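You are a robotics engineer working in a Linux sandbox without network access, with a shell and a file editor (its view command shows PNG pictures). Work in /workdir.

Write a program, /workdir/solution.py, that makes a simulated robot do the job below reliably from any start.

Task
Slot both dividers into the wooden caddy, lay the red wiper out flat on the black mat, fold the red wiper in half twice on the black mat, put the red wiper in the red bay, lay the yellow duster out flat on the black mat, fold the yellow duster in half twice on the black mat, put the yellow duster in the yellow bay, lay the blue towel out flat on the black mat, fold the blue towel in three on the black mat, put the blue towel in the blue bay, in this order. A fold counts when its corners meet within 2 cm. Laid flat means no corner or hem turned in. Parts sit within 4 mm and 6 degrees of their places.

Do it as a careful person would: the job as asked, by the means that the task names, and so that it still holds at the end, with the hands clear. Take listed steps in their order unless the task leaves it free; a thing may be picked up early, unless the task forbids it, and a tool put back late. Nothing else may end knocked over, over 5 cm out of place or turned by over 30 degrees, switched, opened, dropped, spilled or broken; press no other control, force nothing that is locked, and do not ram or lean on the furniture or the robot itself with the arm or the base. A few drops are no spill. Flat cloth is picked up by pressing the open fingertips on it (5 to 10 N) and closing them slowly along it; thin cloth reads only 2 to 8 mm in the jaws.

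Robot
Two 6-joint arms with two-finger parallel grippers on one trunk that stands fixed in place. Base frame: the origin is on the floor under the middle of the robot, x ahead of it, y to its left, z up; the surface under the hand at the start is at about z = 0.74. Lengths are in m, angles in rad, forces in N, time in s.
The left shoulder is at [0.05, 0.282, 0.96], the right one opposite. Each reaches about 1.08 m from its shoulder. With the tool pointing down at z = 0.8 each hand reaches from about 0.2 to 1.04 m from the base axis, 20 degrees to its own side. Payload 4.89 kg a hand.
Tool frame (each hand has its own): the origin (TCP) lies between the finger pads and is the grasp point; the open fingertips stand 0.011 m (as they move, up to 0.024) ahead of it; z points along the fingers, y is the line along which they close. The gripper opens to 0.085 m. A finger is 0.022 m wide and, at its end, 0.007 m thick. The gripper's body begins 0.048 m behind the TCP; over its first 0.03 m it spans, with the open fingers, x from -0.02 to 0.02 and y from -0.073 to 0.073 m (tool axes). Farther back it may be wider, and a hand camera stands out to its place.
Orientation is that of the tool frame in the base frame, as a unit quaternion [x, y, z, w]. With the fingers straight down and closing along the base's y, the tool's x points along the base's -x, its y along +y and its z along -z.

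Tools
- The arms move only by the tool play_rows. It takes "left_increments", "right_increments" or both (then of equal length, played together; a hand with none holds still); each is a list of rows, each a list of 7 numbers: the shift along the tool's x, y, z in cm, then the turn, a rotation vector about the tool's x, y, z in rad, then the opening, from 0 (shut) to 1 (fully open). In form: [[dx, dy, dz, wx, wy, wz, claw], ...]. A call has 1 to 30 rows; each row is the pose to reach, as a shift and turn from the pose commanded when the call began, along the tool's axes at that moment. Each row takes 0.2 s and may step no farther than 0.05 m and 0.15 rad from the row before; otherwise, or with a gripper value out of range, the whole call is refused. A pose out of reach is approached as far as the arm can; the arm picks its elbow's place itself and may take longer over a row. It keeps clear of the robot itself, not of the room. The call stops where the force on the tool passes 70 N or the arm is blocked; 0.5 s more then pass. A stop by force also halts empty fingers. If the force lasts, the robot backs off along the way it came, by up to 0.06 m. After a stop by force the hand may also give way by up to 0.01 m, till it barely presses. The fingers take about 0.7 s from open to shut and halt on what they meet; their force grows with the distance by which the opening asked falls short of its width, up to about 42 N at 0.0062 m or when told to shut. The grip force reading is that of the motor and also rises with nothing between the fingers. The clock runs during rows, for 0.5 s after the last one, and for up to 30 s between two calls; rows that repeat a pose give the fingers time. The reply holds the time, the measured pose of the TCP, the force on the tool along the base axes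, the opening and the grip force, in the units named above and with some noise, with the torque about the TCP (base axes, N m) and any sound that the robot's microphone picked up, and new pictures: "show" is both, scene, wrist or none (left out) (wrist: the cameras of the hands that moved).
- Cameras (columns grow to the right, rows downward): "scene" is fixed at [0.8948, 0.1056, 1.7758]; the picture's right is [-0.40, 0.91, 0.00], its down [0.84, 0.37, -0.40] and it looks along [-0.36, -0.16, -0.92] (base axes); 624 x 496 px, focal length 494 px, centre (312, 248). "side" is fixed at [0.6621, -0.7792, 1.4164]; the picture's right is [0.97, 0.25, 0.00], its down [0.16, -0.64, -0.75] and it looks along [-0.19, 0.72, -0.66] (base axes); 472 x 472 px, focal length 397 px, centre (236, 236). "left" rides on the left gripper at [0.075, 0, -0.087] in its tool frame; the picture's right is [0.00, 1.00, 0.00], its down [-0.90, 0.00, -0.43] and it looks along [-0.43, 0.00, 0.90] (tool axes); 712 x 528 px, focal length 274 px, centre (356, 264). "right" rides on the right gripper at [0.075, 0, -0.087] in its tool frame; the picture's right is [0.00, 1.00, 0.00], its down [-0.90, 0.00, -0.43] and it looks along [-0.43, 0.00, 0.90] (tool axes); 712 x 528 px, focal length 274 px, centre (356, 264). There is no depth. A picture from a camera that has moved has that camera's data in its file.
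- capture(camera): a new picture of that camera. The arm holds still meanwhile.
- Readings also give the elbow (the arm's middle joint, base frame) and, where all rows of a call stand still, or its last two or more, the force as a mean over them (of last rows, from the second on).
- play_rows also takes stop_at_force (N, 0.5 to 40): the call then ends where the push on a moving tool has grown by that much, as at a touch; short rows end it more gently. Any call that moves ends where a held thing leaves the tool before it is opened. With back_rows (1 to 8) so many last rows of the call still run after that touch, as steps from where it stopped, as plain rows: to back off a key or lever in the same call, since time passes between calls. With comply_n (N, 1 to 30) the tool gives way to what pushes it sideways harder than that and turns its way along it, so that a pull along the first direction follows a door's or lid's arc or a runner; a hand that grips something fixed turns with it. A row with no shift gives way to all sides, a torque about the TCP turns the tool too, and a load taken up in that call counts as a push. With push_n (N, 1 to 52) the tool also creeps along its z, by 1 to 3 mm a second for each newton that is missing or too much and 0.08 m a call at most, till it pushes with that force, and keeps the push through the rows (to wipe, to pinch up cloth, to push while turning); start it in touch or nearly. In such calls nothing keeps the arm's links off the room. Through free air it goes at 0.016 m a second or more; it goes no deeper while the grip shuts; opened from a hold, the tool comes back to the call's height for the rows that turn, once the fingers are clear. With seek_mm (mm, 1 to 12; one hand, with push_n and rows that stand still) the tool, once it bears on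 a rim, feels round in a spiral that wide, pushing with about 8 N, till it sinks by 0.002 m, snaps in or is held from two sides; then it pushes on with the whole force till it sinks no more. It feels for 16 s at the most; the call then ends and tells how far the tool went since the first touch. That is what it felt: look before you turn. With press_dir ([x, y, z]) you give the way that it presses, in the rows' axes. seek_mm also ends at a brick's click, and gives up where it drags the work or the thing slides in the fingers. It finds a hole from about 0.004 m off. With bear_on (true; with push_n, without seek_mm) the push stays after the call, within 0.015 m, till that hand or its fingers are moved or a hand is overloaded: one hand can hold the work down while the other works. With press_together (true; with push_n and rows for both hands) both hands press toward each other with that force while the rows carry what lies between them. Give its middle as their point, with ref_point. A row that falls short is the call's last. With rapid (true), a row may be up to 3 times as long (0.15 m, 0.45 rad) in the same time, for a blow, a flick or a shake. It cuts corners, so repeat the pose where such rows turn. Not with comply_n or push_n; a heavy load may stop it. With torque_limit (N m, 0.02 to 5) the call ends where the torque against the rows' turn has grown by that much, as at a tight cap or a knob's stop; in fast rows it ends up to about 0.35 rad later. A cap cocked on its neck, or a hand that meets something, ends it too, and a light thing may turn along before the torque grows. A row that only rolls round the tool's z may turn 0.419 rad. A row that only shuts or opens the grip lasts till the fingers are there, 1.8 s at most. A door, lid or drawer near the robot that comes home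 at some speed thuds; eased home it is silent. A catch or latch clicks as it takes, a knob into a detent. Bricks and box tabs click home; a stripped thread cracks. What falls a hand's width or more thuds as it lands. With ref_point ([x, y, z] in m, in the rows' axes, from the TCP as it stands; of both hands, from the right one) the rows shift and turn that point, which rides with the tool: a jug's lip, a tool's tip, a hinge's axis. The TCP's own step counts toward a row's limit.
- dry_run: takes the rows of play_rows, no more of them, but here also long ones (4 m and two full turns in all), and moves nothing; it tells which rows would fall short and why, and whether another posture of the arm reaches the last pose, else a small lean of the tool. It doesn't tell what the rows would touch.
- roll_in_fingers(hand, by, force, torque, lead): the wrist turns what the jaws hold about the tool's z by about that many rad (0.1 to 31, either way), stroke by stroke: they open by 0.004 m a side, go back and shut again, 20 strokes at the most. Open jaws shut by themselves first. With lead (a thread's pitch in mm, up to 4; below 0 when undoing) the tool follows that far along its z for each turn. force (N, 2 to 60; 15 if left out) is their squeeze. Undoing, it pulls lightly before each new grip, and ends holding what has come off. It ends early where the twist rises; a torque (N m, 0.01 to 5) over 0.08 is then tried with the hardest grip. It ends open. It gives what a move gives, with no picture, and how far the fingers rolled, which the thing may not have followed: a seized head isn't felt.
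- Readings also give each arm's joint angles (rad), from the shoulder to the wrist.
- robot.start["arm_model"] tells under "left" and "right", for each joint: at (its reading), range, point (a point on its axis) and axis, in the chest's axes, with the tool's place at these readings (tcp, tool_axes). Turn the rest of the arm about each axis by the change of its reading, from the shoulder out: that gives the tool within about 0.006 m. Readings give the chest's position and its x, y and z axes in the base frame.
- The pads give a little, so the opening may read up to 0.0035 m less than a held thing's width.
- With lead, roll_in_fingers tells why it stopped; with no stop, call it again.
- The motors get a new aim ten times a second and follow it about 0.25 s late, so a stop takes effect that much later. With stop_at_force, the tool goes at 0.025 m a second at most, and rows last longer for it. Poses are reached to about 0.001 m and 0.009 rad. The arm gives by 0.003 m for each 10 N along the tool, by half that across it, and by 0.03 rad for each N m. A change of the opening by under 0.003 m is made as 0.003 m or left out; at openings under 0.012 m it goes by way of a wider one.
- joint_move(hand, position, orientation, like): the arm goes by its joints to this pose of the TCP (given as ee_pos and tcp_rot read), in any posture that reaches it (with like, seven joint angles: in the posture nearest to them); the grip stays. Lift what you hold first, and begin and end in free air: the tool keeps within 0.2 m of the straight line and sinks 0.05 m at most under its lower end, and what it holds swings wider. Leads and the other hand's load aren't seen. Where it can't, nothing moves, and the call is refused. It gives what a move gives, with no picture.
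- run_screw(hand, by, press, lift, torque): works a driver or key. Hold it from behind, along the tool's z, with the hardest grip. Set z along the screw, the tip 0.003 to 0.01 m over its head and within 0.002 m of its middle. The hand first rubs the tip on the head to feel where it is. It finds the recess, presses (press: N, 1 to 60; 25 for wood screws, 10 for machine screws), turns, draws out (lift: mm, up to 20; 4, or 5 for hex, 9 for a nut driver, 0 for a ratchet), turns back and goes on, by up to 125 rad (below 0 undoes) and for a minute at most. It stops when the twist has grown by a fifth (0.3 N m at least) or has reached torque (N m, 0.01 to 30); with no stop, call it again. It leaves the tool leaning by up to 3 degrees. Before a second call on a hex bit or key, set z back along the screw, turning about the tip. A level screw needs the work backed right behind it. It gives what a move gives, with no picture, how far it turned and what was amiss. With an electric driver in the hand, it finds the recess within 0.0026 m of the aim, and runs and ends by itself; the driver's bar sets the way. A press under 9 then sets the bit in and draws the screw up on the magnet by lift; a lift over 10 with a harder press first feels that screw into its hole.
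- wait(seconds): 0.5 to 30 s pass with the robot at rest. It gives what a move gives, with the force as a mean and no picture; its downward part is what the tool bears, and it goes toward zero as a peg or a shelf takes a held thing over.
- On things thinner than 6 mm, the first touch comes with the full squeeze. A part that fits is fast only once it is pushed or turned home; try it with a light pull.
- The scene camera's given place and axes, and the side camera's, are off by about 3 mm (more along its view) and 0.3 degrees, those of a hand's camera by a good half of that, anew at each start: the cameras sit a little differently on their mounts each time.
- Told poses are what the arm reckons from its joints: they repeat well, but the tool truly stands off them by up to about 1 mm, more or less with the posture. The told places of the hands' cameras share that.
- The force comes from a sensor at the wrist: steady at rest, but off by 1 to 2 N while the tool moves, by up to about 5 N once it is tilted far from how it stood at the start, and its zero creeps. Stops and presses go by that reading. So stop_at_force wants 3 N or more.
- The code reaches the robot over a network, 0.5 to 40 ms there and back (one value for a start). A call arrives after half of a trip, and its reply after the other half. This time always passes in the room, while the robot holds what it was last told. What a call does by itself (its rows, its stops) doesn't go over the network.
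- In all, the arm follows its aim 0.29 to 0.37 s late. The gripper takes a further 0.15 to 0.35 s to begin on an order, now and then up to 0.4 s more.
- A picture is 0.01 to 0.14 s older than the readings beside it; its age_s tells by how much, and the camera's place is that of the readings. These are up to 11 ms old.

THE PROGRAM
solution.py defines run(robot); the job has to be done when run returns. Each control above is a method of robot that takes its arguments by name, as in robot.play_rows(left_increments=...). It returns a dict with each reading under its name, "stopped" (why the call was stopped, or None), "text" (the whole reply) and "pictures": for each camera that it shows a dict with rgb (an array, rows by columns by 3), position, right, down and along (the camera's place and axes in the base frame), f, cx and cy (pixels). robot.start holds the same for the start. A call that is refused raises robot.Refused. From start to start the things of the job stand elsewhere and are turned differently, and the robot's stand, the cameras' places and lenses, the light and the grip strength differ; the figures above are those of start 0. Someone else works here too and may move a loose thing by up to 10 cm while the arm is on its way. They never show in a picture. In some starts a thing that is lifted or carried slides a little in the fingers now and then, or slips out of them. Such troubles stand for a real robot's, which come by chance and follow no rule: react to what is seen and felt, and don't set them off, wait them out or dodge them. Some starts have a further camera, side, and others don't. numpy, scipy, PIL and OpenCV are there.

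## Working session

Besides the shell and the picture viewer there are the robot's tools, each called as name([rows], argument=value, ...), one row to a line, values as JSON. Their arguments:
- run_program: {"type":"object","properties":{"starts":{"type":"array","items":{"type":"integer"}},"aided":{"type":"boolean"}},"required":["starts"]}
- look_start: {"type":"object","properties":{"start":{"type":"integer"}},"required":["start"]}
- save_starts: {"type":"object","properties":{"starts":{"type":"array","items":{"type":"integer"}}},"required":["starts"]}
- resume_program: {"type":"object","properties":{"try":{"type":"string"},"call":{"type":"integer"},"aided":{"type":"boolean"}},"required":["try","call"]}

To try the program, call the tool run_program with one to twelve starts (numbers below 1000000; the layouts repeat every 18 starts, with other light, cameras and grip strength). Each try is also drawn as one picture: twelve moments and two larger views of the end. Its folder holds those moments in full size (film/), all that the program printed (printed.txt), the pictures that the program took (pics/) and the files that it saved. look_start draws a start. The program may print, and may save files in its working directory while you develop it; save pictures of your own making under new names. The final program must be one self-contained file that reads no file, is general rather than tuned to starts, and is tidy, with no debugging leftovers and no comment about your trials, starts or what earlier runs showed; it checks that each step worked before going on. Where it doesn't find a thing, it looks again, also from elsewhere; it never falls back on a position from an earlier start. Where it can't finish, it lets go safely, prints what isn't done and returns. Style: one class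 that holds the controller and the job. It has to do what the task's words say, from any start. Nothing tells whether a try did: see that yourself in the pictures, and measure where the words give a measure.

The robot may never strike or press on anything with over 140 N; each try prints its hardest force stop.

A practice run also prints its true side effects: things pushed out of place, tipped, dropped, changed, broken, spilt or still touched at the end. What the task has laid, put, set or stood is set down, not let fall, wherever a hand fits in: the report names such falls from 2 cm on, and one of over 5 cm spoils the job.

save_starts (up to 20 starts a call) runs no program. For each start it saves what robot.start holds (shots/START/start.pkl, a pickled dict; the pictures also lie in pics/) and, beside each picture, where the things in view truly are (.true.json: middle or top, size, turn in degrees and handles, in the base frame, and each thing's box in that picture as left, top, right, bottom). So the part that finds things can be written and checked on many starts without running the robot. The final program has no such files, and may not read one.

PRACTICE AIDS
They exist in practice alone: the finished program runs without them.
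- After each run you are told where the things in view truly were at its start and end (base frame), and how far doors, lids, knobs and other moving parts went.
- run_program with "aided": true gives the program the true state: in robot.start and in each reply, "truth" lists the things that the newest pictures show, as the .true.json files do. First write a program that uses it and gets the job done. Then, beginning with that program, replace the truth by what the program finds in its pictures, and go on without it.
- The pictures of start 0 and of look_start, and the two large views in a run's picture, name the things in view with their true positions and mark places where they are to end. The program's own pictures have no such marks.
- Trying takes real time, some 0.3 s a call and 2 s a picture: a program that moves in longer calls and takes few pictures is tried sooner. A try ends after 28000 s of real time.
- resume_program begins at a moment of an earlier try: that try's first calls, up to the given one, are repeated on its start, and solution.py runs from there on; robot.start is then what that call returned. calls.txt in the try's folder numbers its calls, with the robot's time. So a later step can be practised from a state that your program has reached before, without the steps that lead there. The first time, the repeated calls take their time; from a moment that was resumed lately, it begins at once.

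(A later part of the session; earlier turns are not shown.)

```bash
cd /workdir/src; cat p2.py p3.py
```

```text
    # ------------------------------------------------------------------ finding the mat, the caddy and the dividers
    # Where a thing lies is given as (x, y, yaw).

    def placed(self, pose, local):
        return pose[:2] + np.asarray(local)[..., :2] @ self.spin(pose[2]).as_matrix()[:2, :2].T

    def local(self, pose, points):
        return (np.asarray(points)[..., :2] - pose[:2]) @ self.spin(pose[2]).as_matrix()[:2, :2]

    @staticmethod
    def box_corners(box):
        return np.array(box[:2]) + np.array([[-1, -1], [1, -1], [1, 1], [-1, 1]]) * box[2:] / 2

    def match_boxes(self, parts, centre, half, cell):
        """The pose at which boxes cover most of their masks, and how much they cover."""
        best = None, -1
        for yaw in np.radians(np.arange(-30, 31, 3)):
            score = 0
            for box, mask in parts:
                cells = self.placed(np.array([0, 0, yaw]), self.box_corners(box))[:, ::-1] / cell + 64
                stencil = cv2.fillConvexPoly(np.zeros((129, 129), np.float32), np.int32(cells * 16), 1, shift=4)
                score += cv2.filter2D(np.float32(mask), -1, stencil / stencil.sum(), borderType=cv2.BORDER_CONSTANT)
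            if score.max() > best[1]:
                best = np.r_[centre[:2] - half + cell * np.argwhere(score > score.max() - 0.005).mean(0), yaw], score.max()
        return best

    def fit_boxes(self, pic, pose, boxes, z, reaches):
        """Refine a pose so that the sides of its boxes lie on the edges in a picture."""
        starts = np.vstack([self.box_corners(box) for box in boxes])
        sides = np.vstack([np.roll(self.box_corners(box), -1, 0) for box in boxes]) - starts
        marks = (starts[:, None] + sides[:, None] * np.linspace(0.08, 0.92, 96)[:, None]).reshape(-1, 2)
        pose, scale, nadir = np.array(pose), 0.0, pic["position"][:2]
        for reach in reaches:
            points = nadir + (1 + scale) * (self.placed(pose, marks) - nadir)
            normals = np.repeat([self.toward(self.heading(side) + pose[2] + np.pi / 2) for side in sides], 96, 0)
            offsets = np.arange(-reach, reach, 0.0001)
            grid = points[:, None] + normals[:, None] * offsets[:, None]
            colours = self.sample(pic, np.dstack([grid, np.full(grid.shape[:2], z)])).reshape(-1, 8, len(offsets), 3)
            slopes = ndimage.gaussian_filter1d(colours.mean(1), 6, axis=1, order=1, mode="nearest")
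            misses = offsets[np.linalg.norm(slopes, axis=2).argmax(1)]
            points, normals = points.reshape(-1, 8, 2).mean(1), normals[::8]
            terms = np.c_[normals, np.sum(self.left_of((points - pose[:2]).T).T * normals, 1),
                          np.sum((points - nadir) * normals, 1)]
            change = np.zeros(4)
            for spread in np.geomspace(reach, 0.0005, 6):
                weights = 1 / (1 + ((misses - terms @ change) / spread) ** 2)
                change = np.linalg.lstsq(terms * weights[:, None], misses * weights, rcond=None)[0]
            pose, scale = pose + change[:3], scale + change[3]
        return pose

    def mat_in(self, pic):
        centre = self.at(pic["position"], TABLE + MAT_THICKNESS)
        _, saturation, value = self.shades(self.top_view(pic, centre, 0.6, 0.004))
        light = np.percentile(value[(saturation < 0.25) & (value > 0)], 80)
        dark = (saturation < 0.25) & (value < 0.66 * light) & (value > 0)
        box = (0, 0, MAT_SIZE, MAT_SIZE)
        pose, score = self.match_boxes([(box, 4.0 * dark), ((0, 0, 0.37, 0.37), -3.77 * dark)], centre, 0.6, 0.004)
        self.score = score  #D
        return self.fit_boxes(pic, pose, [box], centre[2], (0.012, 0.005)) if score > 0.75 else None

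    def caddy_in(self, pic):
        centre = self.at(pic["position"], FLOOR)
        view = self.top_view(pic, centre, 0.6, 0.004)
        pose, score = self.match_boxes([(box, self.colour_mask(view, colour, 0.33) / 3) for colour, box in PATCHES.items()],
                                       centre, 0.6, 0.004)
        self.score = score  #D
        return self.fit_boxes(pic, pose, PATCHES.values(), FLOOR, (0.009, 0.004, 0.003)) if score > 0.65 else None

    def look_from(self, hand, point, z, yaw=0.0):
        self.move({hand: [self.at(self.pos[hand], max(self.pos[hand][2], TABLE + 0.12)),
                          *[(self.at(point, z), self.down(yaw), JAW)] * 3]}, **BRISK)
        return self.picture(hand)

    def search(self, hand, finder, around, name):
        """Look for a thing from over a place and from round about it, and once more from right over the thing."""
        for shift in ((0, 0), (0.12, 0), (0, 0.12 * SIDE[hand]), (0, -0.12 * SIDE[hand]), (-0.08, 0)):
            pose = finder(self.look_from(hand, around[:2] + np.array(shift), TABLE + 0.33))
            if pose is not None and self.distance(pose, self.pos[hand]) > 0.04:
                pose = finder(self.look_from(hand, pose, TABLE + 0.33))
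            if pose is not None:
                return pose
        raise RuntimeError(f"the {name} is not in sight")

    def find_mat(self):
        self.move({"right": [(np.array([0.45, -0.4, TABLE + 0.3]), self.down(), JAW)]}, **BRISK)
        self.mat = self.at(self.search("left", self.mat_in, np.array([0.45, 0.05]), "black mat"), TABLE + MAT_THICKNESS)

    def find_caddy(self):
        self.move({"left": [self.aside("left")]}, **BRISK)
        self.caddy = self.search("right", self.caddy_in, self.aside("right")[0] if self.caddy is None else self.caddy, "caddy")

    def gauge_caddy(self):
        """Measure where the caddy is from opposite views, in which the errors of the camera's mount cancel."""
        told, seen = [], []
        for along, way in ((-0.09, 1), (0.09, 1), (0.09, -1), (-0.09, -1)):
            pic = self.look_from("right", self.placed(self.caddy, (along, 0)), TABLE + 0.23, self.caddy[2] + way * np.pi / 2)
            pose = self.caddy_in(pic)
            if pose is None or self.distance(pose, self.caddy) > 0.012:
                raise RuntimeError("the caddy has moved")
            self.note('CADDY', pose)  #D
            told.append(pic["position"][:2])
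            seen.append(self.local(pose, told[-1]))
        yaw = self.heading([-1, 1, 1, -1] @ np.array(told)) - self.heading([-1, 1, 1, -1] @ np.array(seen))
        self.caddy = np.r_[self.placed(np.r_[np.mean(told, 0), yaw], -np.mean(seen, 0)), yaw]

    def divider_in(self, pic, wanted):
        """The pose and length of the brown bar outside the caddy that is most like a divider of this length, or None."""
        centre = self.at(pic["position"], DIVIDER_TOP)
        hue, saturation, value = self.shades(self.top_view(pic, centre, 0.36))
        light = np.percentile(value[(saturation < 0.25) & (value > 0)], 80)
        mask = cv2.medianBlur(np.uint8((np.abs(hue - 23) < 14) & (saturation > 0.15) & (value < 0.95 * light)), 5)
        self.blank(mask, pic, centre, 0.001, np.add(CADDY, (0, 0, 0.012, 0.012)), (TABLE, RIM))
        self.mask = mask  #D
        found = []
        for outline in self.outlines(mask, centre, 0.36, least=0.0007):
            points = outline[::2]
            ends = points[list(divmod(np.linalg.norm(points[:, None] - points, axis=2).argmax(), len(points)))]
            length = self.distance(*ends)
            first, last = (outline[np.linalg.norm(outline - end, axis=1) < 0.012].mean(0) for end in ends)
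            pose = np.r_[(first + last) / 2, self.heading(last - first), length]
            if 0.7 < length / wanted < 1.15 and np.ptp(self.local(pose, outline)[:, 1]) < 0.1:
                found.append(pose)
        return min(found, key=lambda pose: abs(pose[3] - wanted) + 0.3 * self.distance(pose, centre), default=None)

    def gauge_divider(self, length):
        """Where the divider of this length stands, as the mean of two opposite views that agree."""
        pose = self.search("right", lambda pic: self.divider_in(pic, length), self.placed(self.caddy, (0.28, 0)), "divider")
        yaw, before = self.easy_yaw("right", pose) + self.wrap(pose[2] + np.pi / 2 - self.easy_yaw("right", pose), np.pi), None
        for _ in range(5):
            view = self.within_twist("right", pose, self.unwound("right", pose, yaw))
            pic = self.look_from("right", pose[:2] + 0.075 * self.toward(view), DIVIDER_TOP + 0.13, view)
            pose = self.divider_in(pic, length)
            if pose is None:
                break
            self.note('DIV', pose)  #D
            if abs(pose[3] - length) < 0.04 * length + 0.004:
                pose = self.fit_boxes(pic, pose[:3], [(0, 0, length, 0.006)], DIVIDER_TOP, (0.003, 0.003, 0.0025))
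                self.note('DIV', pose)  #D
                if before is not None and self.distance(pose, before) < 0.008:
                    return np.r_[(pose[:2] + before[:2]) / 2, pose[2]]
                before, yaw = pose, yaw + np.pi
        raise RuntimeError("the divider is not to be found standing")

    # ------------------------------------------------------------------ slotting a divider in

    def settle(self, pos, rot):
        """Bring the right hand to a pose as closely as its readings allow."""
        self.move({"right": [(pos, rot)] * 2})
        for _ in range(2):
            now, turned = self.measured("right")
            if self.distance(now, pos) < 0.0005 and (rot * turned.inv()).magnitude() < 0.003:
                break
            self.move({"right": [(self.pos["right"] + pos - now, rot * turned.inv() * self.rot["right"])] * 2})

    def along_line(self, point, heading):
        """The right hand's easiest turn in which its fingers close across a line."""
        easy = self.easy_yaw("right", point)
        return self.down(easy + self.wrap(heading - easy, np.pi))

    def take_divider(self, length):
        """Lift a divider out of the rest. Return how far its middle lies from the fingers, along the tool's x."""
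        pose = self.gauge_divider(length)
        middle, rot = self.at(pose, DIVIDER_TOP - 0.003), self.along_line(pose, pose[2])
        grip = middle + rot.apply([0.028 * (length > 0.3), 0, 0])   # two posts stand beside the long one's middle
        self.go("right", grip + UP * 0.08, rot, 0.026, **BRISK)
        self.settle(grip + UP * 0.035, rot)
        if self.go("right", self.at(self.pos["right"], grip[2]), stop_at_force=4):
            raise RuntimeError("the fingers met the divider")
        self.move({"right": [(None, None, 0.0)] * 2})
        aside = rot.inv().apply(middle - self.measured("right")[0])[0]
        self.go("right", self.pos["right"] + UP * 0.058, step=0.015)
        if not 0.002 < self.opening("right") < 0.008:
            raise RuntimeError("the divider is not in the hand")
        return aside

    def lower_into_slot(self, box, aside):
        """Lower the held divider end by end, waggling each end until it finds the gap between its posts. True if it is in."""
        length, heading = max(box[2:]), self.caddy[2] + np.pi / 2 * (box[3] > box[2])
        middle, along = self.at(self.placed(self.caddy, box[:2]), 0), self.at(self.toward(heading), 0)
        level, across = self.along_line(middle, heading), np.cross(UP, along)
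        hold = UP * (DIVIDER_HEIGHT - 0.003) - along * length / 2 - level.apply([aside, 0, 0])

        def pose(ahead, first, second, first_off=0.0, second_off=0.0):
            """The waypoint for these heights of the divider's lower corners, and these shifts along and across the slot."""
            turn = Rotation.from_rotvec((across * (second - first) + UP * (first_off - second_off)) / length)
            return middle + along * (length / 2 + ahead) + across * first_off + UP * first + turn.apply(hold), turn * level

        high, low = (FLOOR + DIVIDER_HEIGHT if length < 0.3 else RIM) + 0.005, POSTS - 0.007
        waggle = list(zip(np.linspace(POSTS + 0.003, low, 24), 0.003 * np.sin(np.linspace(0, 6 * np.pi, 25)[1:])))
        start = pose(-0.003, POSTS + 0.006, high)
        self.go("right", self.at(start[0], self.pos["right"][2]), level)
        self.held('over')  #D
        self.move({"right": [start] + [pose(-0.003, z, high, off) for z, off in waggle]})
        self.held('A')  #D
        self.move({"right": [pose(0.002, low, z) for z in (high, high, *np.arange(high, POSTS + 0.003, -0.003))]
                   + [pose(0.0005, low, z, 0, off) for z, off in waggle]})
        self.held('B')  #D
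        self.move({"right": [pose(0, low - 0.004, low - 0.004), pose(0, FLOOR - 0.003, FLOOR - 0.003)]},
                  step=0.004, stop_at_force=12)
        self.held('in')  #D
        return self.measured("right")[0][2] < FLOOR + hold[2] + 0.005

    def slot_divider(self, name):
        done = self.lower_into_slot(SLOTS[name], self.take_divider(max(SLOTS[name][2:])))
        self.move({"right": [(None, None, 0.026)] * 3 + [self.pos["right"] + UP * 0.06]})
        return done

    # ------------------------------------------------------------------ handling cloth
    # A grip is a dict: the point to pinch, the direction "out" along which the fingers close (toward the
    # loose flap beside the ridge), and the yaw and pitch of the hand. It may also tell by how much the wrist
    # rolls toward "out", and how far the hand gives way as it closes, so that one finger stays put.

    def surface(self, point):
        on_mat = np.abs(np.asarray(point[:2]) - self.mat[:2]).max() < MAT_SIZE / 2 + 0.02
        return self.mat[2] - (0 if on_mat else MAT_THICKNESS)

    @staticmethod
    def hem_grip(corner, side, inset=0.028):
        """The grip near a corner whose ridge runs beside the given one of its two hems."""
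        along, across = corner["sides"][side], corner["sides"][1 - side]
        return dict(point=corner["point"] + along * HEM_INSET + across * inset, out=-across)

    def stances(self, hand, grip, goal, turn, leans=(0.0,)):
        """The (cost, yaw, pitch) with which a hand can take a grip and bring it to goal, turning by turn."""
        if "yaw" in grip:
            options = [(self.unwound(hand, grip["point"], grip["yaw"]), grip["pitch"])]
        else:
            options = itertools.product(self.heading(grip["out"]) + np.pi * np.arange(-2.5, 3), leans)
        found = []
        for yaw, pitch in options:
            strain = max(abs(yaw - self.easy_yaw(hand, grip["point"])), abs(yaw + turn - self.easy_yaw(hand, goal)))
            if strain < 2.7 and self.reaches(hand, *self.tips(grip["point"], TABLE + 0.07, yaw, pitch)):
                found.append((0.2 * strain + 3 * abs(pitch) + 0.3 * (pitch > 0), yaw, pitch))
        return sorted(found)

    def plan_pair(self, grips):
        """Give two grips the stances with which the hands get side by side untouched. Return the cost or None."""
        line = grips["left"]["point"] - grips["right"]["point"]
        turn, span = self.wrap(np.pi / 2 - self.heading(line)), np.linalg.norm(line)
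        middle = grips["right"]["point"] + line / 2
        choices = [self.stances(hand, grips[hand], self.mat + [0, SIDE[hand] * span / 2, 0], turn, (0, -0.3, 0.3))
                   for hand in HANDS]
        for choice in sorted(itertools.product(*choices), key=lambda pair: pair[0][0] + pair[1][0]):
            room = min(self.clearance({
                hand: self.tips(middle + SIDE[hand] * span / 2 * self.toward(self.heading(line) + turn * f),
                                TABLE, yaw + turn * f, pitch)
                for hand, (_, yaw, pitch) in zip(HANDS, choice)}) for f in (0, 0.3, 0.6, 1))
            if room > 0.022:
                for hand, (_, yaw, pitch) in zip(HANDS, choice):
                    grips[hand] = dict(grips[hand], yaw=yaw, pitch=pitch)
                return choice[0][0] + choice[1][0] + 0.2 * abs(turn)
        return None

    @staticmethod
    def middle(grips):
        return np.mean([grip["point"] for grip in grips.values()], axis=0)

    def abreast(self, first, second):
        """Grips for both hands that close across the line between two points; close together, they lean apart."""
        right, left = sorted((first, second), key=lambda point: point[1] + 0.3 * point[0])
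        line = self.unit(left - right)
        pitch = -float(np.clip((0.145 + 0.015 * abs(line[0]) - self.distance(left, right)) * 4.2, 0, 0.42))
        return {hand: dict(point=point, out=SIDE[hand] * line, pitch=pitch,
                           yaw=self.wrap(self.heading(line) - np.pi / 2) - SIDE[hand] * np.pi / 2)
                for hand, point in zip(HANDS, (left, right))}

    def hold_at(self, hand, grip, height, gap=None):
        yaw = self.within_twist(hand, grip["point"], grip["yaw"])
        return self.tips(grip["point"], self.mat[2] + height, yaw, grip["pitch"], gap, grip["out"] * grip.get("roll", 0))

    def feasible(self, grips):
        poses = {hand: self.hold_at(hand, grip, 0) for hand, grip in grips.items()}
        return all(self.reaches(hand, *pose) for hand, pose in poses.items()) and self.clearance(poses) > 0.004

    def stage(self, grips):
        """Bring the hands over their grips; if one is to stand before the other, they come one by one."""
        poses = {hand: self.hold_at(hand, grips[hand], 0.11) if hand in grips else self.aside(hand) for hand in HANDS}
        if len(grips) == 2 and abs(self.unit(poses["left"][0] - poses["right"][0])[0]) > 0.5:
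            self.go("left", *poses["left"], **BRISK)
            self.go("right", poses["right"][0] - [0, 0.1, 0], poses["right"][1], **BRISK)
        self.move({hand: [pose] for hand, pose in poses.items()}, **BRISK)

    def leave(self, hands=HANDS):
        """Lift the hands off the cloth and part them."""
        tops = {hand: self.at(self.pos[hand], max(self.pos[hand][2], TABLE + 0.11)) for hand in hands}
        self.move({hand: [top, top + [0, -0.08 * (hand == "right"), 0.035]] for hand, top in tops.items()})

    def approach(self, grips, gap, layers=1):
        """Bring the open fingertips down to just over the cloth."""
        self.move({hand: [self.hold_at(hand, grip, self.surface(grip["point"]) - self.mat[2] - self.retreat(gap) + height, gap)
                          for height in (0.07, 0.015, 0.002 + 0.0012 * layers)] for hand, grip in grips.items()})

    def press(self, grips, force, stroke=0.0):
        """Press the fingertips on the cloth, and stroke outward a little if asked to."""
        self.approach(grips, NARROW, 2)
        shifts = [0] * 5 + [stroke / 2, stroke, stroke - 0.003, stroke - 0.003] * (stroke > 0)
        self.play({hand: [(self.pos[hand] + self.at(grip["out"] * shift, 0), self.rot[hand], NARROW) for shift in shifts]
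                   for hand, grip in grips.items()}, push_n=force)

    def pinch(self, grips, gap=PINCH, layers=1):
        """Press the open fingertips on the cloth, close them along it and lift a little. True if all hold."""
        self.approach(grips, gap, layers)
        self.play({hand: [(self.pos[hand] + self.at(grip.get("give", (0, 0)), 0) * shut, self.rot[hand], gap * (1 - shut))
                          for shut in (0, 0, 0, 0, 1, 1)] for hand, grip in grips.items()}, push_n=6)
        self.move({hand: [self.pos[hand] + UP * 0.02] for hand in grips}, may_slip=True)
        self.tag += ' o' + '/'.join(f'{self.opening(h) * 1000:.1f}' for h in grips)  #D
        return all(self.holds(hand) for hand in grips)

    def release(self, grips, gap=0.05):
        """Open the fingers while they press on the cloth; the outer one draws the pinched ridge flat again."""
        self.play({hand: [(self.pos[hand], self.rot[hand], 0)] * 4 for hand in grips}, may_slip=True, push_n=5)
        gaps = np.linspace(0, gap, int(gap / 0.007))
        self.play({hand: [(self.pos[hand] + self.at(grip["out"] * wide / 2, -self.retreat(wide)), self.rot[hand], ahead)
                          for wide, ahead in zip(gaps, [*gaps[1:], gap])] for hand, grip in grips.items()})
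        self.rise(grips)

    def put_back(self, grips):
        """Undo a pinch where it was made."""
        self.move({hand: [self.pos[hand] - UP * 0.016] for hand in grips}, may_slip=True)
        self.release({hand: dict(grip, out=grip["out"] * ("give" in grip)) for hand, grip in grips.items()})

    def carry(self, grips, path, **options):
        """Move the hands as one through (middle, turn, height over the mat[, roll]). Return the grips as they then are."""
        grips = {hand: dict(grip, point=(self.pos[hand] + self.rot[hand].apply(UP * FINGERTIP))[:2])
                 for hand, grip in grips.items()}
        routes, moved = {hand: [] for hand in grips}, {}
        for (middle, turn, height, *roll), (hand, grip) in itertools.product(path, grips.items()):
            spin = self.spin(turn).as_matrix()[:2, :2]
            moved[hand] = dict(grip, point=middle + spin @ (grip["point"] - self.middle(grips)),
                               yaw=grip["yaw"] + turn, out=spin @ grip["out"], roll=sum(roll))
            routes[hand].append(self.hold_at(hand, moved[hand], height))
        self.move(routes, **options)
        return moved

    def trail(self, grips, origin, way, path, step=0.025):
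        """Draw held cloth in the direction way, through (distance from origin, height over the mat, roll)."""
        grips = {hand: dict(grip, out=way) for hand, grip in grips.items()}
        return self.carry(grips, [(origin + way * along, 0, height, roll) for along, height, roll in path], step=step)

    def lift(self, grips, goal, height):
        """Lift with both hands, swinging them round each other until they are side by side."""
        start, turn = self.middle(grips), self.wrap(np.pi / 2 - self.heading(grips["left"]["point"] - grips["right"]["point"]))
        return self.carry(grips, [(start + (goal - start) * f, turn * f, height * f ** 0.6) for f in (1 / 3, 2 / 3, 1)])

    def tauten(self, most):
        """Draw the hands apart until the cloth between them pulls, then ease off. True if it did pull."""
        pulled = self.move({hand: [self.pos[hand] + [0, SIDE[hand] * most / 2, 0]] for hand in HANDS},
                           step=0.003, stop_at_force=3)
        pull = (self.force("right") - self.force("left"))[1] / 2
        self.tag += f' d{(self.pos["left"][1] - self.pos["right"][1]) * 1000:.0f} F{pull:.0f}' + '' * pulled + '?' * (not pulled)  #D
        ease = 0.002 + 0.0005 * np.clip(pull, 0, 12)
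        self.move({hand: [self.pos[hand] - [0, SIDE[hand] * ease, 0]] for hand in HANDS})
        return pulled
```

```bash
cd /workdir/src; cat p4.py p5.py
```

```text
    # ------------------------------------------------------------------ a cloth that hangs from one hand
    # Places on it are reckoned from the holding hand, in axes that turn with that hand.

    @staticmethod
    def peg(holder, z=1.29):
        """Where a hand holds up a cloth for the other one."""
        return np.array([0.6, SIDE[holder] * 0.03, z])

    def level(self, hand):
        """Fingers nearly level and pointing at the hanging cloth, the camera under them."""
        return self.down(-SIDE[hand] * 1.05, -1.35)

    def side_view(self, colour, holder):
        """The hanging cloth as the other hand sees it, on the upright plane (across, up) through the holding hand."""
        pic, (top, rot) = self.picture(OTHER[holder]), self.measured(holder)
        across = self.at(self.left_of(self.unit((top - pic["position"])[:2])), 0)
        ticks = np.linspace(-0.21, 0.21, 421)
        view = self.sample(pic, top + ticks[:, None, None] * across + (ticks[None, :, None] - 0.21) * UP)
        mask = self.colour_mask(view, colour, 0.2)
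        found = [outline for outline in self.outlines(mask, np.array([0, -0.21]), 0.21, least=0.001)
                 if np.abs(outline[outline[:, 1] > -0.16, 0]).min(initial=1) < 0.04]
        self.hung(view, pic, colour, top, across, found)  #D
        if not found:
            raise RuntimeError("the cloth slipped out of the hand")
        inside = cv2.fillPoly(np.zeros((421, 421), np.uint8), [np.int32((found[0] + [0.21, 0.42])[:, ::-1] * 1000 + 0.5)], 1)
        back = self.spin(-self.yaw(rot))
        return dict(outline=found[0], outside=ndimage.distance_transform_edt(inside == 0) / 1000,
                    eye=back.apply(pic["position"] - top), across=back.apply(across),
                    name=self.imname,  #D
                    )

    def scan(self, colour, holder):
        """Turn the hanging cloth in front of the other hand's camera and return the views."""
        hand, top, views = OTHER[holder], self.peg(holder), []
        rot = self.level(hand)
        yaw = -SIDE[holder] * np.pi / 2
        self.move({holder: [(top, self.down(yaw))] * 2,
                   hand: [(self.at(top - rot.apply(UP * 0.195), 0.985), rot, JAW)]}, beat=SWING, **BRISK)
        top[2] = min(top[2], 0.945 - self.side_view(colour, holder)["outline"][:, 1].min())
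        for index in range(1, 7):
            self.move({holder: [(top, self.down(yaw + SIDE[holder] * index * np.pi / 6))] * 2})
            views.append(self.side_view(colour, holder))
        self.views = views  #D
        return views

    @staticmethod
    def misfit(views, points):
        """How far points lie outside of the cloth's outlines, at the worst."""
        worst = 0
        for view in views:
            rays = points - view["eye"]
            seen = view["eye"] - rays * (view["eye"][:2] @ view["eye"][:2] / (rays[:, :2] @ view["eye"][:2]))[:, None]
            cells = [1000 * (seen @ view["across"] + 0.21), 1000 * (seen[:, 2] + 0.42)]
            worst = np.maximum(worst, ndimage.map_coordinates(view["outside"], cells, order=1, mode="nearest"))
        return worst

    def locate(self, views, view, point):
        """The place in space of a point on the outline of one view."""
        seen = point[0] * view["across"] + point[1] * UP
        places = seen + np.linspace(-0.1, 0.1, 101)[:, None] * self.unit(seen - view["eye"])
        misfit = self.misfit(views, places)
        return places[misfit < misfit.min() + 0.001].mean(0)

    def lowest_tip(self, views):
        """The lowest point of the hanging cloth, with the level direction in which its tip is broadest."""
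        tips = [view["outline"][view["outline"][:, 1].argmin()] for view in views]
        widths = [np.ptp(view["outline"][np.linalg.norm(view["outline"] - tip, axis=1) < 0.03, 0])
                  for view, tip in zip(views, tips)]
        point = np.median([self.locate(views, view, tip) for view, tip in zip(views, tips)], axis=0)
        broadest = self.heading(sum(width * self.toward(2 * self.heading(view["across"])) for view, width in zip(views, widths))) / 2
        return dict(point=point, headings=(broadest, broadest + np.pi), up=0.013, deep=0.02)

    def best_shoulder(self, views, missed):
        """The point on the hanging cloth's lower hem that stands out nearest to a side corner, or None."""
        found = []
        for view in views:
            for corner in self.corners(view["outline"]):
                outward = -self.unit(sum(corner["sides"]))
                point = self.locate(views, view, corner["point"])
                if abs(outward[0]) > 0.3 and outward[1] < 0.3 and 0.175 < np.linalg.norm(point) < 0.3:
                    out = view["across"] * np.sign(outward[0])
                    across = point + UP * 0.01 - out * 0.015 + np.linspace(-0.04, 0.04, 81)[:, None] * np.cross(UP, out)
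                    bulk = np.sum(self.misfit(views, across) < 0.002) / 1000
                    cost = (max(np.linalg.norm(point), 0.215) + 0.5 * bulk + 0.0006 * max(corner["angle"], 80)
                            + 4 * self.misfit(views, point[None])[0]
                            + sum(0.05 for place in missed if np.linalg.norm(place - point) < 0.025))
                    found.append(dict(point=point, headings=(self.heading(out),), up=0.01, deep=0.024, cost=cost,
                                      seen=(view["name"], corner["point"]),  #D
                                      ))
        return min(found, default=None, key=lambda one: one["cost"] - 0.01 * min(3, sum(
            np.linalg.norm(one["point"] - other["point"]) < 0.012 for other in found)))

    def nip(self, holder, target):
        """Take a point of the hanging cloth with the other hand and bring the hands side by side. True if both hold."""
        hand = OTHER[holder]
        rot = self.level(hand)
        ahead = self.at(self.toward(self.yaw(rot)), 0)
        top = self.peg(holder, min(self.peg(holder)[2], 0.96 - target["point"][2]))
        yaw = min((self.unwound(holder, top, self.yaw(rot) + np.pi - heading) for heading in target["headings"]),
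                  key=lambda yaw: abs(yaw - self.easy_yaw(holder, top)))
        yaw = self.within_twist(holder, top, yaw)
        place = top + self.spin(yaw).apply(target["point"]) + UP * target["up"] + ahead * (target["deep"] - FINGERTIP)
        self.move({holder: [(top, self.down(yaw))], hand: [(place - ahead * 0.13, rot, 0.046)]}, beat=SWING, **BRISK)
        self.move({hand: [place - ahead * 0.05]})
        self.aimed(hand, top + self.spin(yaw).apply(target["point"]), target)  #D
        self.move({hand: [place, place, (None, None, 0.0)]}, step=0.025)
        self.tag += f' n{self.opening(hand) * 1000:.1f}'  #D
        if not self.holds(hand):
            self.go(hand, place - ahead * 0.1, gap=0.04)
            return False
        line = top - place
        span = max(np.linalg.norm(line) - 0.03, 0.17)
        routes = {holder: [], hand: []}
        for f in (1 / 3, 2 / 3, 1):
            middle = (1 - f) * (place + line / 2) + f * np.array([0.6, 0, 1.1])
            half = self.unit((1 - f) * self.unit(line) + f * np.array([0, SIDE[holder], 0])) * span / 2
            turn = f * (SIDE[holder] * np.pi / 2 - self.yaw(rot))
            routes[holder].append((middle + half, self.down(self.within_twist(holder, middle + half, yaw + turn))))
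            routes[hand].append((middle - half, self.down(self.yaw(rot) + turn, -1.35 * (1 - f ** 2))))
        self.move(routes)
        self.tauten(0.1)
        return all(self.holds(hand) for hand in HANDS)

    # ------------------------------------------------------------------ laying a cloth out flat

    def runway(self, way, along):
        """A place on the line along which a cloth is dragged onto the mat, toward +x or -x, clear of the robot."""
        return np.array([max(self.mat[0] + way * along, 0.21), min(self.mat[1] + 0.008, 0.16)])

    def drag_down(self, grips, way):
        """Drag the cloth that hangs between both hands down onto the mat, and let go."""
        self.carry(grips, [(self.runway(way, -0.23), 0, height) for height in (0.29, 0.25)], beat=SWING)
        path = ((-0.14, 0.21), (0.08, 0.028), (0.11, 0.009), (0.11, 0.004))
        self.carry(grips, [(self.runway(way, along), 0, height) for along, height in path], step=0.035)
        self.release(grips)

    def spread_out(self, grips, way):
        grips = self.lift(grips, self.runway(way, -0.23), 0.28)
        self.tauten(max(0.28 - self.distance(*self.pos.values()), 0.02))
        self.drag_down(grips, way)

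    def best_pair(self, outline, corners):
        """The best way to take a cloth by two neighbouring corners, as (cost, grips, way), or None."""
        found = []
        for first, second in itertools.permutations([corner for corner in corners if corner["doubt"] < 2.5], 2):
            line = second["point"] - first["point"]
            span, run = np.linalg.norm(line), (second["index"] - first["index"]) % len(outline) / 1000
            astray = np.arccos(np.clip([first["sides"][0] @ line / span, -second["sides"][1] @ line / span], -1, 1))
            in_line = span > 0.22 and astray.max() < 0.3
            if not 0.18 < span < 0.295 or astray.max() > 0.9 or not (in_line or 0.225 < run < 0.33):
                continue
            for way in (1, -1):
                grips = {hand: dict(grip, give=-grip["out"] * PINCH / 2)
                         for hand, grip in zip(HANDS[::-way], (self.hem_grip(first, 1), self.hem_grip(second, 0)))}
                if way * line[1] > -0.03 and all(self.can_pinch(grip) for grip in grips.values()):
                    cost = self.plan_pair(grips)
                    if cost is not None:
                        found.append((0.3 * cost + first["doubt"] + second["doubt"] + astray.sum(), grips, way))
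        return min(found, key=lambda option: option[0], default=None)

    def can_pinch(self, grip):
        """Whether both fingers stand on the same level and clear of the caddy."""
        fingers = [grip["point"] + way * 0.026 * grip["out"] - self.mat[:2] for way in (1, -1)]
        on_mat = [np.abs(finger).max() < MAT_SIZE / 2 + 0.005 for finger in fingers]
        return on_mat[0] == on_mat[1] and all(finger[1] > -0.16 or finger[0] > 0.3 for finger in fingers)

    def first_grip(self, outline, corners):
        """The left hand's grip on the most promising tip of a crumpled cloth."""
        middle, found = outline.mean(0), []
        for corner in corners:
            for side in (0, 1):
                grip = self.hem_grip(corner, side)
                if corner["doubt"] > 2.5 or corner["runs"][1 - side] < 0.045:
                    inward = self.unit(self.unit(sum(corner["sides"])) + self.unit(middle - corner["point"]))
                    grip = dict(point=corner["point"] + inward * 0.03, out=self.left_of(inward) if side else -inward)
                grip["body"] = self.heading(sum(corner["sides"]))
                turn = self.wrap(-np.pi / 2 - grip["body"])
                for cost, yaw, pitch in self.stances("left", grip, self.mat, turn, (0, -0.2, 0.2, -0.4, 0.4, -0.6))[:1]:
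                    cost += min(corner["doubt"], 4) - 12 * self.distance(corner["point"], middle)
                    cost += 3 * (not self.can_pinch(grip)) - 5 * min(corner["runs"][1 - side], 0.08)
                    cost += sum(2 for point in self.missed if self.distance(point, grip["point"]) < 0.02)
                    found.append((cost, dict(grip, yaw=yaw, pitch=pitch)))
        if not found:
            raise RuntimeError("no tip of the cloth is in reach")
        return min(found, key=lambda option: option[0])[1]

    def open_up(self, colour, outline, corners):
        """Lift a crumpled cloth, pass it on until it hangs by a corner, and spread it between that and a second one."""
        grip = self.first_grip(outline, corners)
        self.mark('S', [grip])  #D
        if not self.pinch({"left": grip}, 0.038):
            self.missed.append(grip["point"])
            return self.put_back({"left": grip})
        self.missed = []
        self.go("left", self.pos["left"] + self.at(self.unit(self.mat[:2] - grip["point"]) * 0.08, 0.2))
        holder, missed, outs = "left", [], {"left": np.zeros(2)}
        for _ in range(6):
            views, hand = self.scan(colour, holder), OTHER[holder]
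            lowest, shoulder = self.lowest_tip(views), self.best_shoulder(views, missed)
            by_corner = lowest["point"][2] < -0.29 and shoulder and len(missed) < 2
            target = shoulder if by_corner else lowest
            if not self.nip(holder, target):
                missed.append(target["point"])
            if self.holds(hand):
                outs[hand] = np.array([-1.0, 0])
                if by_corner and self.holds(holder):
                    yaws = {hand: self.unwound(hand, self.pos[hand], self.yaw(self.rot[hand])) for hand in HANDS}
                    self.tag += f' y{np.degrees(self.wrap(yaws[holder] + SIDE[holder] * np.pi / 2)):.0f}'  #D
                    return self.drag_down({hand: dict(yaw=yaw - outs[hand].any() * self.wrap(yaw - np.pi / 2, np.pi),
                                                      pitch=0.0, out=outs[hand]) for hand, yaw in yaws.items()}, -1)
                self.move({holder: [(None, None, 0.06), self.pos[holder] + [0, SIDE[holder] * 0.06, 0.06]]})
                holder, missed = hand, []
        raise RuntimeError("no second corner of the cloth could be taken")

    def survey(self, colour, outline):
        """How a nearly flat cloth falls short of its shape: at its corners, along its LINES and anywhere on its hems."""
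        quad = self.facing(self.fit_quad(outline), 0)
        tips = outline[np.linalg.norm(outline[:, None] - quad, axis=2).argmin(0)]
        lengths = np.array([self.distance(tips[i], tips[j]) for i, j in LINES])
        size = CLOTHS[colour][::1 if lengths[:4] @ [-1, 1, -1, 1] > 0 else -1]
        ring = np.float32(quad * 1000)
        return dict(quad=quad, tips=tips, lacking=np.linalg.norm(quad - tips, axis=1),
                    short=np.r_[size, size, [np.hypot(*size)] * 2] - lengths,
                    astray=max(abs(cv2.pointPolygonTest(ring, (1000 * x, 1000 * y), True)) for x, y in outline[::4]) / 1000)

    def on_mat(self, outline):
        return np.abs(outline - self.mat[:2]).max() < MAT_SIZE / 2 + 0.002

    def wipe_out(self, ends, lacking):
        """Skim outward over two opposite corners, each while the other hand pins the cloth, to turn back what lies on top."""
        line = self.unit(ends[1] - ends[0])
        insets = np.clip(2 * lacking + 0.025, 0.065, 0.09)
        grips = self.abreast(ends[0] + line * insets[0], ends[1] - line * insets[1])
        if not self.feasible(grips):
            return
        self.stage(grips)
        self.press(grips, 3)
        for hand, grip in grips.items():
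            start, out = self.pos[hand], self.at(grip["out"], 0)
            corner = max((ends - grip["point"]) @ grip["out"])
            past = min(corner + 0.015, (grip["point"][1] - self.mat[1] + 0.162) / max(-out[1], 0.01))
            self.move({hand: [start + out * along + UP * height for along, height in (
                (0, 0.0035), (past, 0.0035), (past, 0.02), (corner - 0.025, 0.02), (corner - 0.025, 0))]}, step=0.012)
        self.leave()

    def stretch(self, first, second, amount):
        """Press on two points of the cloth and draw them apart."""
        grips = self.abreast(first, second)
        self.stage(grips)
        self.press(grips, 3, min(amount / 2 + 0.003, 0.012))
        self.leave()

    def smooth(self, colour, outline):
        """Work the last flaws out of a cloth that is spread on the mat. Return its outline and whether it lies flat."""
        flaws = self.survey(colour, outline)
        turned = [first for first in (0, 1) if flaws["lacking"][first::2].max() > 0.012]
        turned = turned or [0, 1] * int(flaws["short"][:4].max() > 0.02)
        for first in turned:
            self.note('ACT', 'W')  #D
            self.wipe_out(flaws["quad"][first::2], flaws["lacking"][first::2])
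        tries = np.zeros(len(LINES))
        for count in range(7):
            if turned or count:
                outline = self.look_at_cloth(colour)
                flaws = self.survey(colour, outline)
            self.note('FLAT', np.int32(flaws["short"] * 1000), np.int32(flaws["lacking"] * 1000), int(flaws["astray"] * 1000))  #D
            if flaws["lacking"].max() > 0.018 or flaws["short"][:4].max() > 0.032:
                return outline, False
            points = [tip + self.unit(flaws["quad"].mean(0) - tip) * 0.024 for tip in flaws["tips"]]
            needs = np.r_[flaws["short"][:4], 0.8 * (flaws["short"][4:] - flaws["short"][:3:-1])]
            urges = (needs - 0.005 * tries) * [self.feasible(self.abreast(points[i], points[j])) for i, j in LINES]
            worst = urges.argmax()
            if urges[worst] < 0.0065 or count == 6:
                break
            tries[worst] += 1
            self.note('ACT', f's{worst}:{needs[worst] * 1000:.0f}')  #D
            self.stretch(*(points[i] for i in LINES[worst]), needs[worst])
        return outline, self.on_mat(outline) and max(flaws["lacking"].max(), flaws["astray"] + 0.002, needs.max()) < 0.0125

    def lay_flat(self, colour):
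        """Lay a cloth out flat on the mat and return its outline."""
        for _ in range(20):
            try:
                outline = self.look_at_cloth(colour)
                area = self.area(outline)
                spread = area > 0.8 * np.prod(CLOTHS[colour]) and self.area(self.fit_quad(outline)) < area + 0.003
                smoothed = spread and self.on_mat(outline)
                if smoothed:
                    outline, flat = self.smooth(colour, outline)
                    if flat:
                        return outline
                corners = self.corners(outline)
                pair = self.best_pair(outline, corners) if area > 0.028 else None
                if not pair:
                    self.open_up(colour, outline, corners)
                    continue
                _, grips, way = pair
                self.mark('PF'[int(smoothed)], grips.values())  #D
                if self.pinch(grips):
                    self.spread_out(grips, -way if smoothed else way)   # turned over, what was tucked under lies on top
                else:
                    self.put_back(grips)
            except RuntimeError as trouble:
                self.set_down(trouble)
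        raise RuntimeError(f"the {colour} cloth does not come to lie flat")

    def set_down(self, trouble):
        """After trouble: lower any cloth still held onto the mat, open and get the hands clear."""
        print(f"trouble: {trouble}")
        self.note('TROUBLE', trouble); self.tag += ' !'  #D
        holding = [hand for hand in HANDS if self.holds(hand)]
        self.rise()
        for hand in HANDS:
            if hand not in holding:
                self.move({hand: [self.aside(hand)]})
        if holding:
            shift = self.mat - np.mean([self.pos[hand] for hand in holding], axis=0)
            self.move({hand: [self.at(self.pos[hand] + shift, z) for z in (TABLE + 0.3, self.mat[2] + 0.045)]
                       + [(None, None, PINCH)] for hand in holding})
            self.rise(holding)
```

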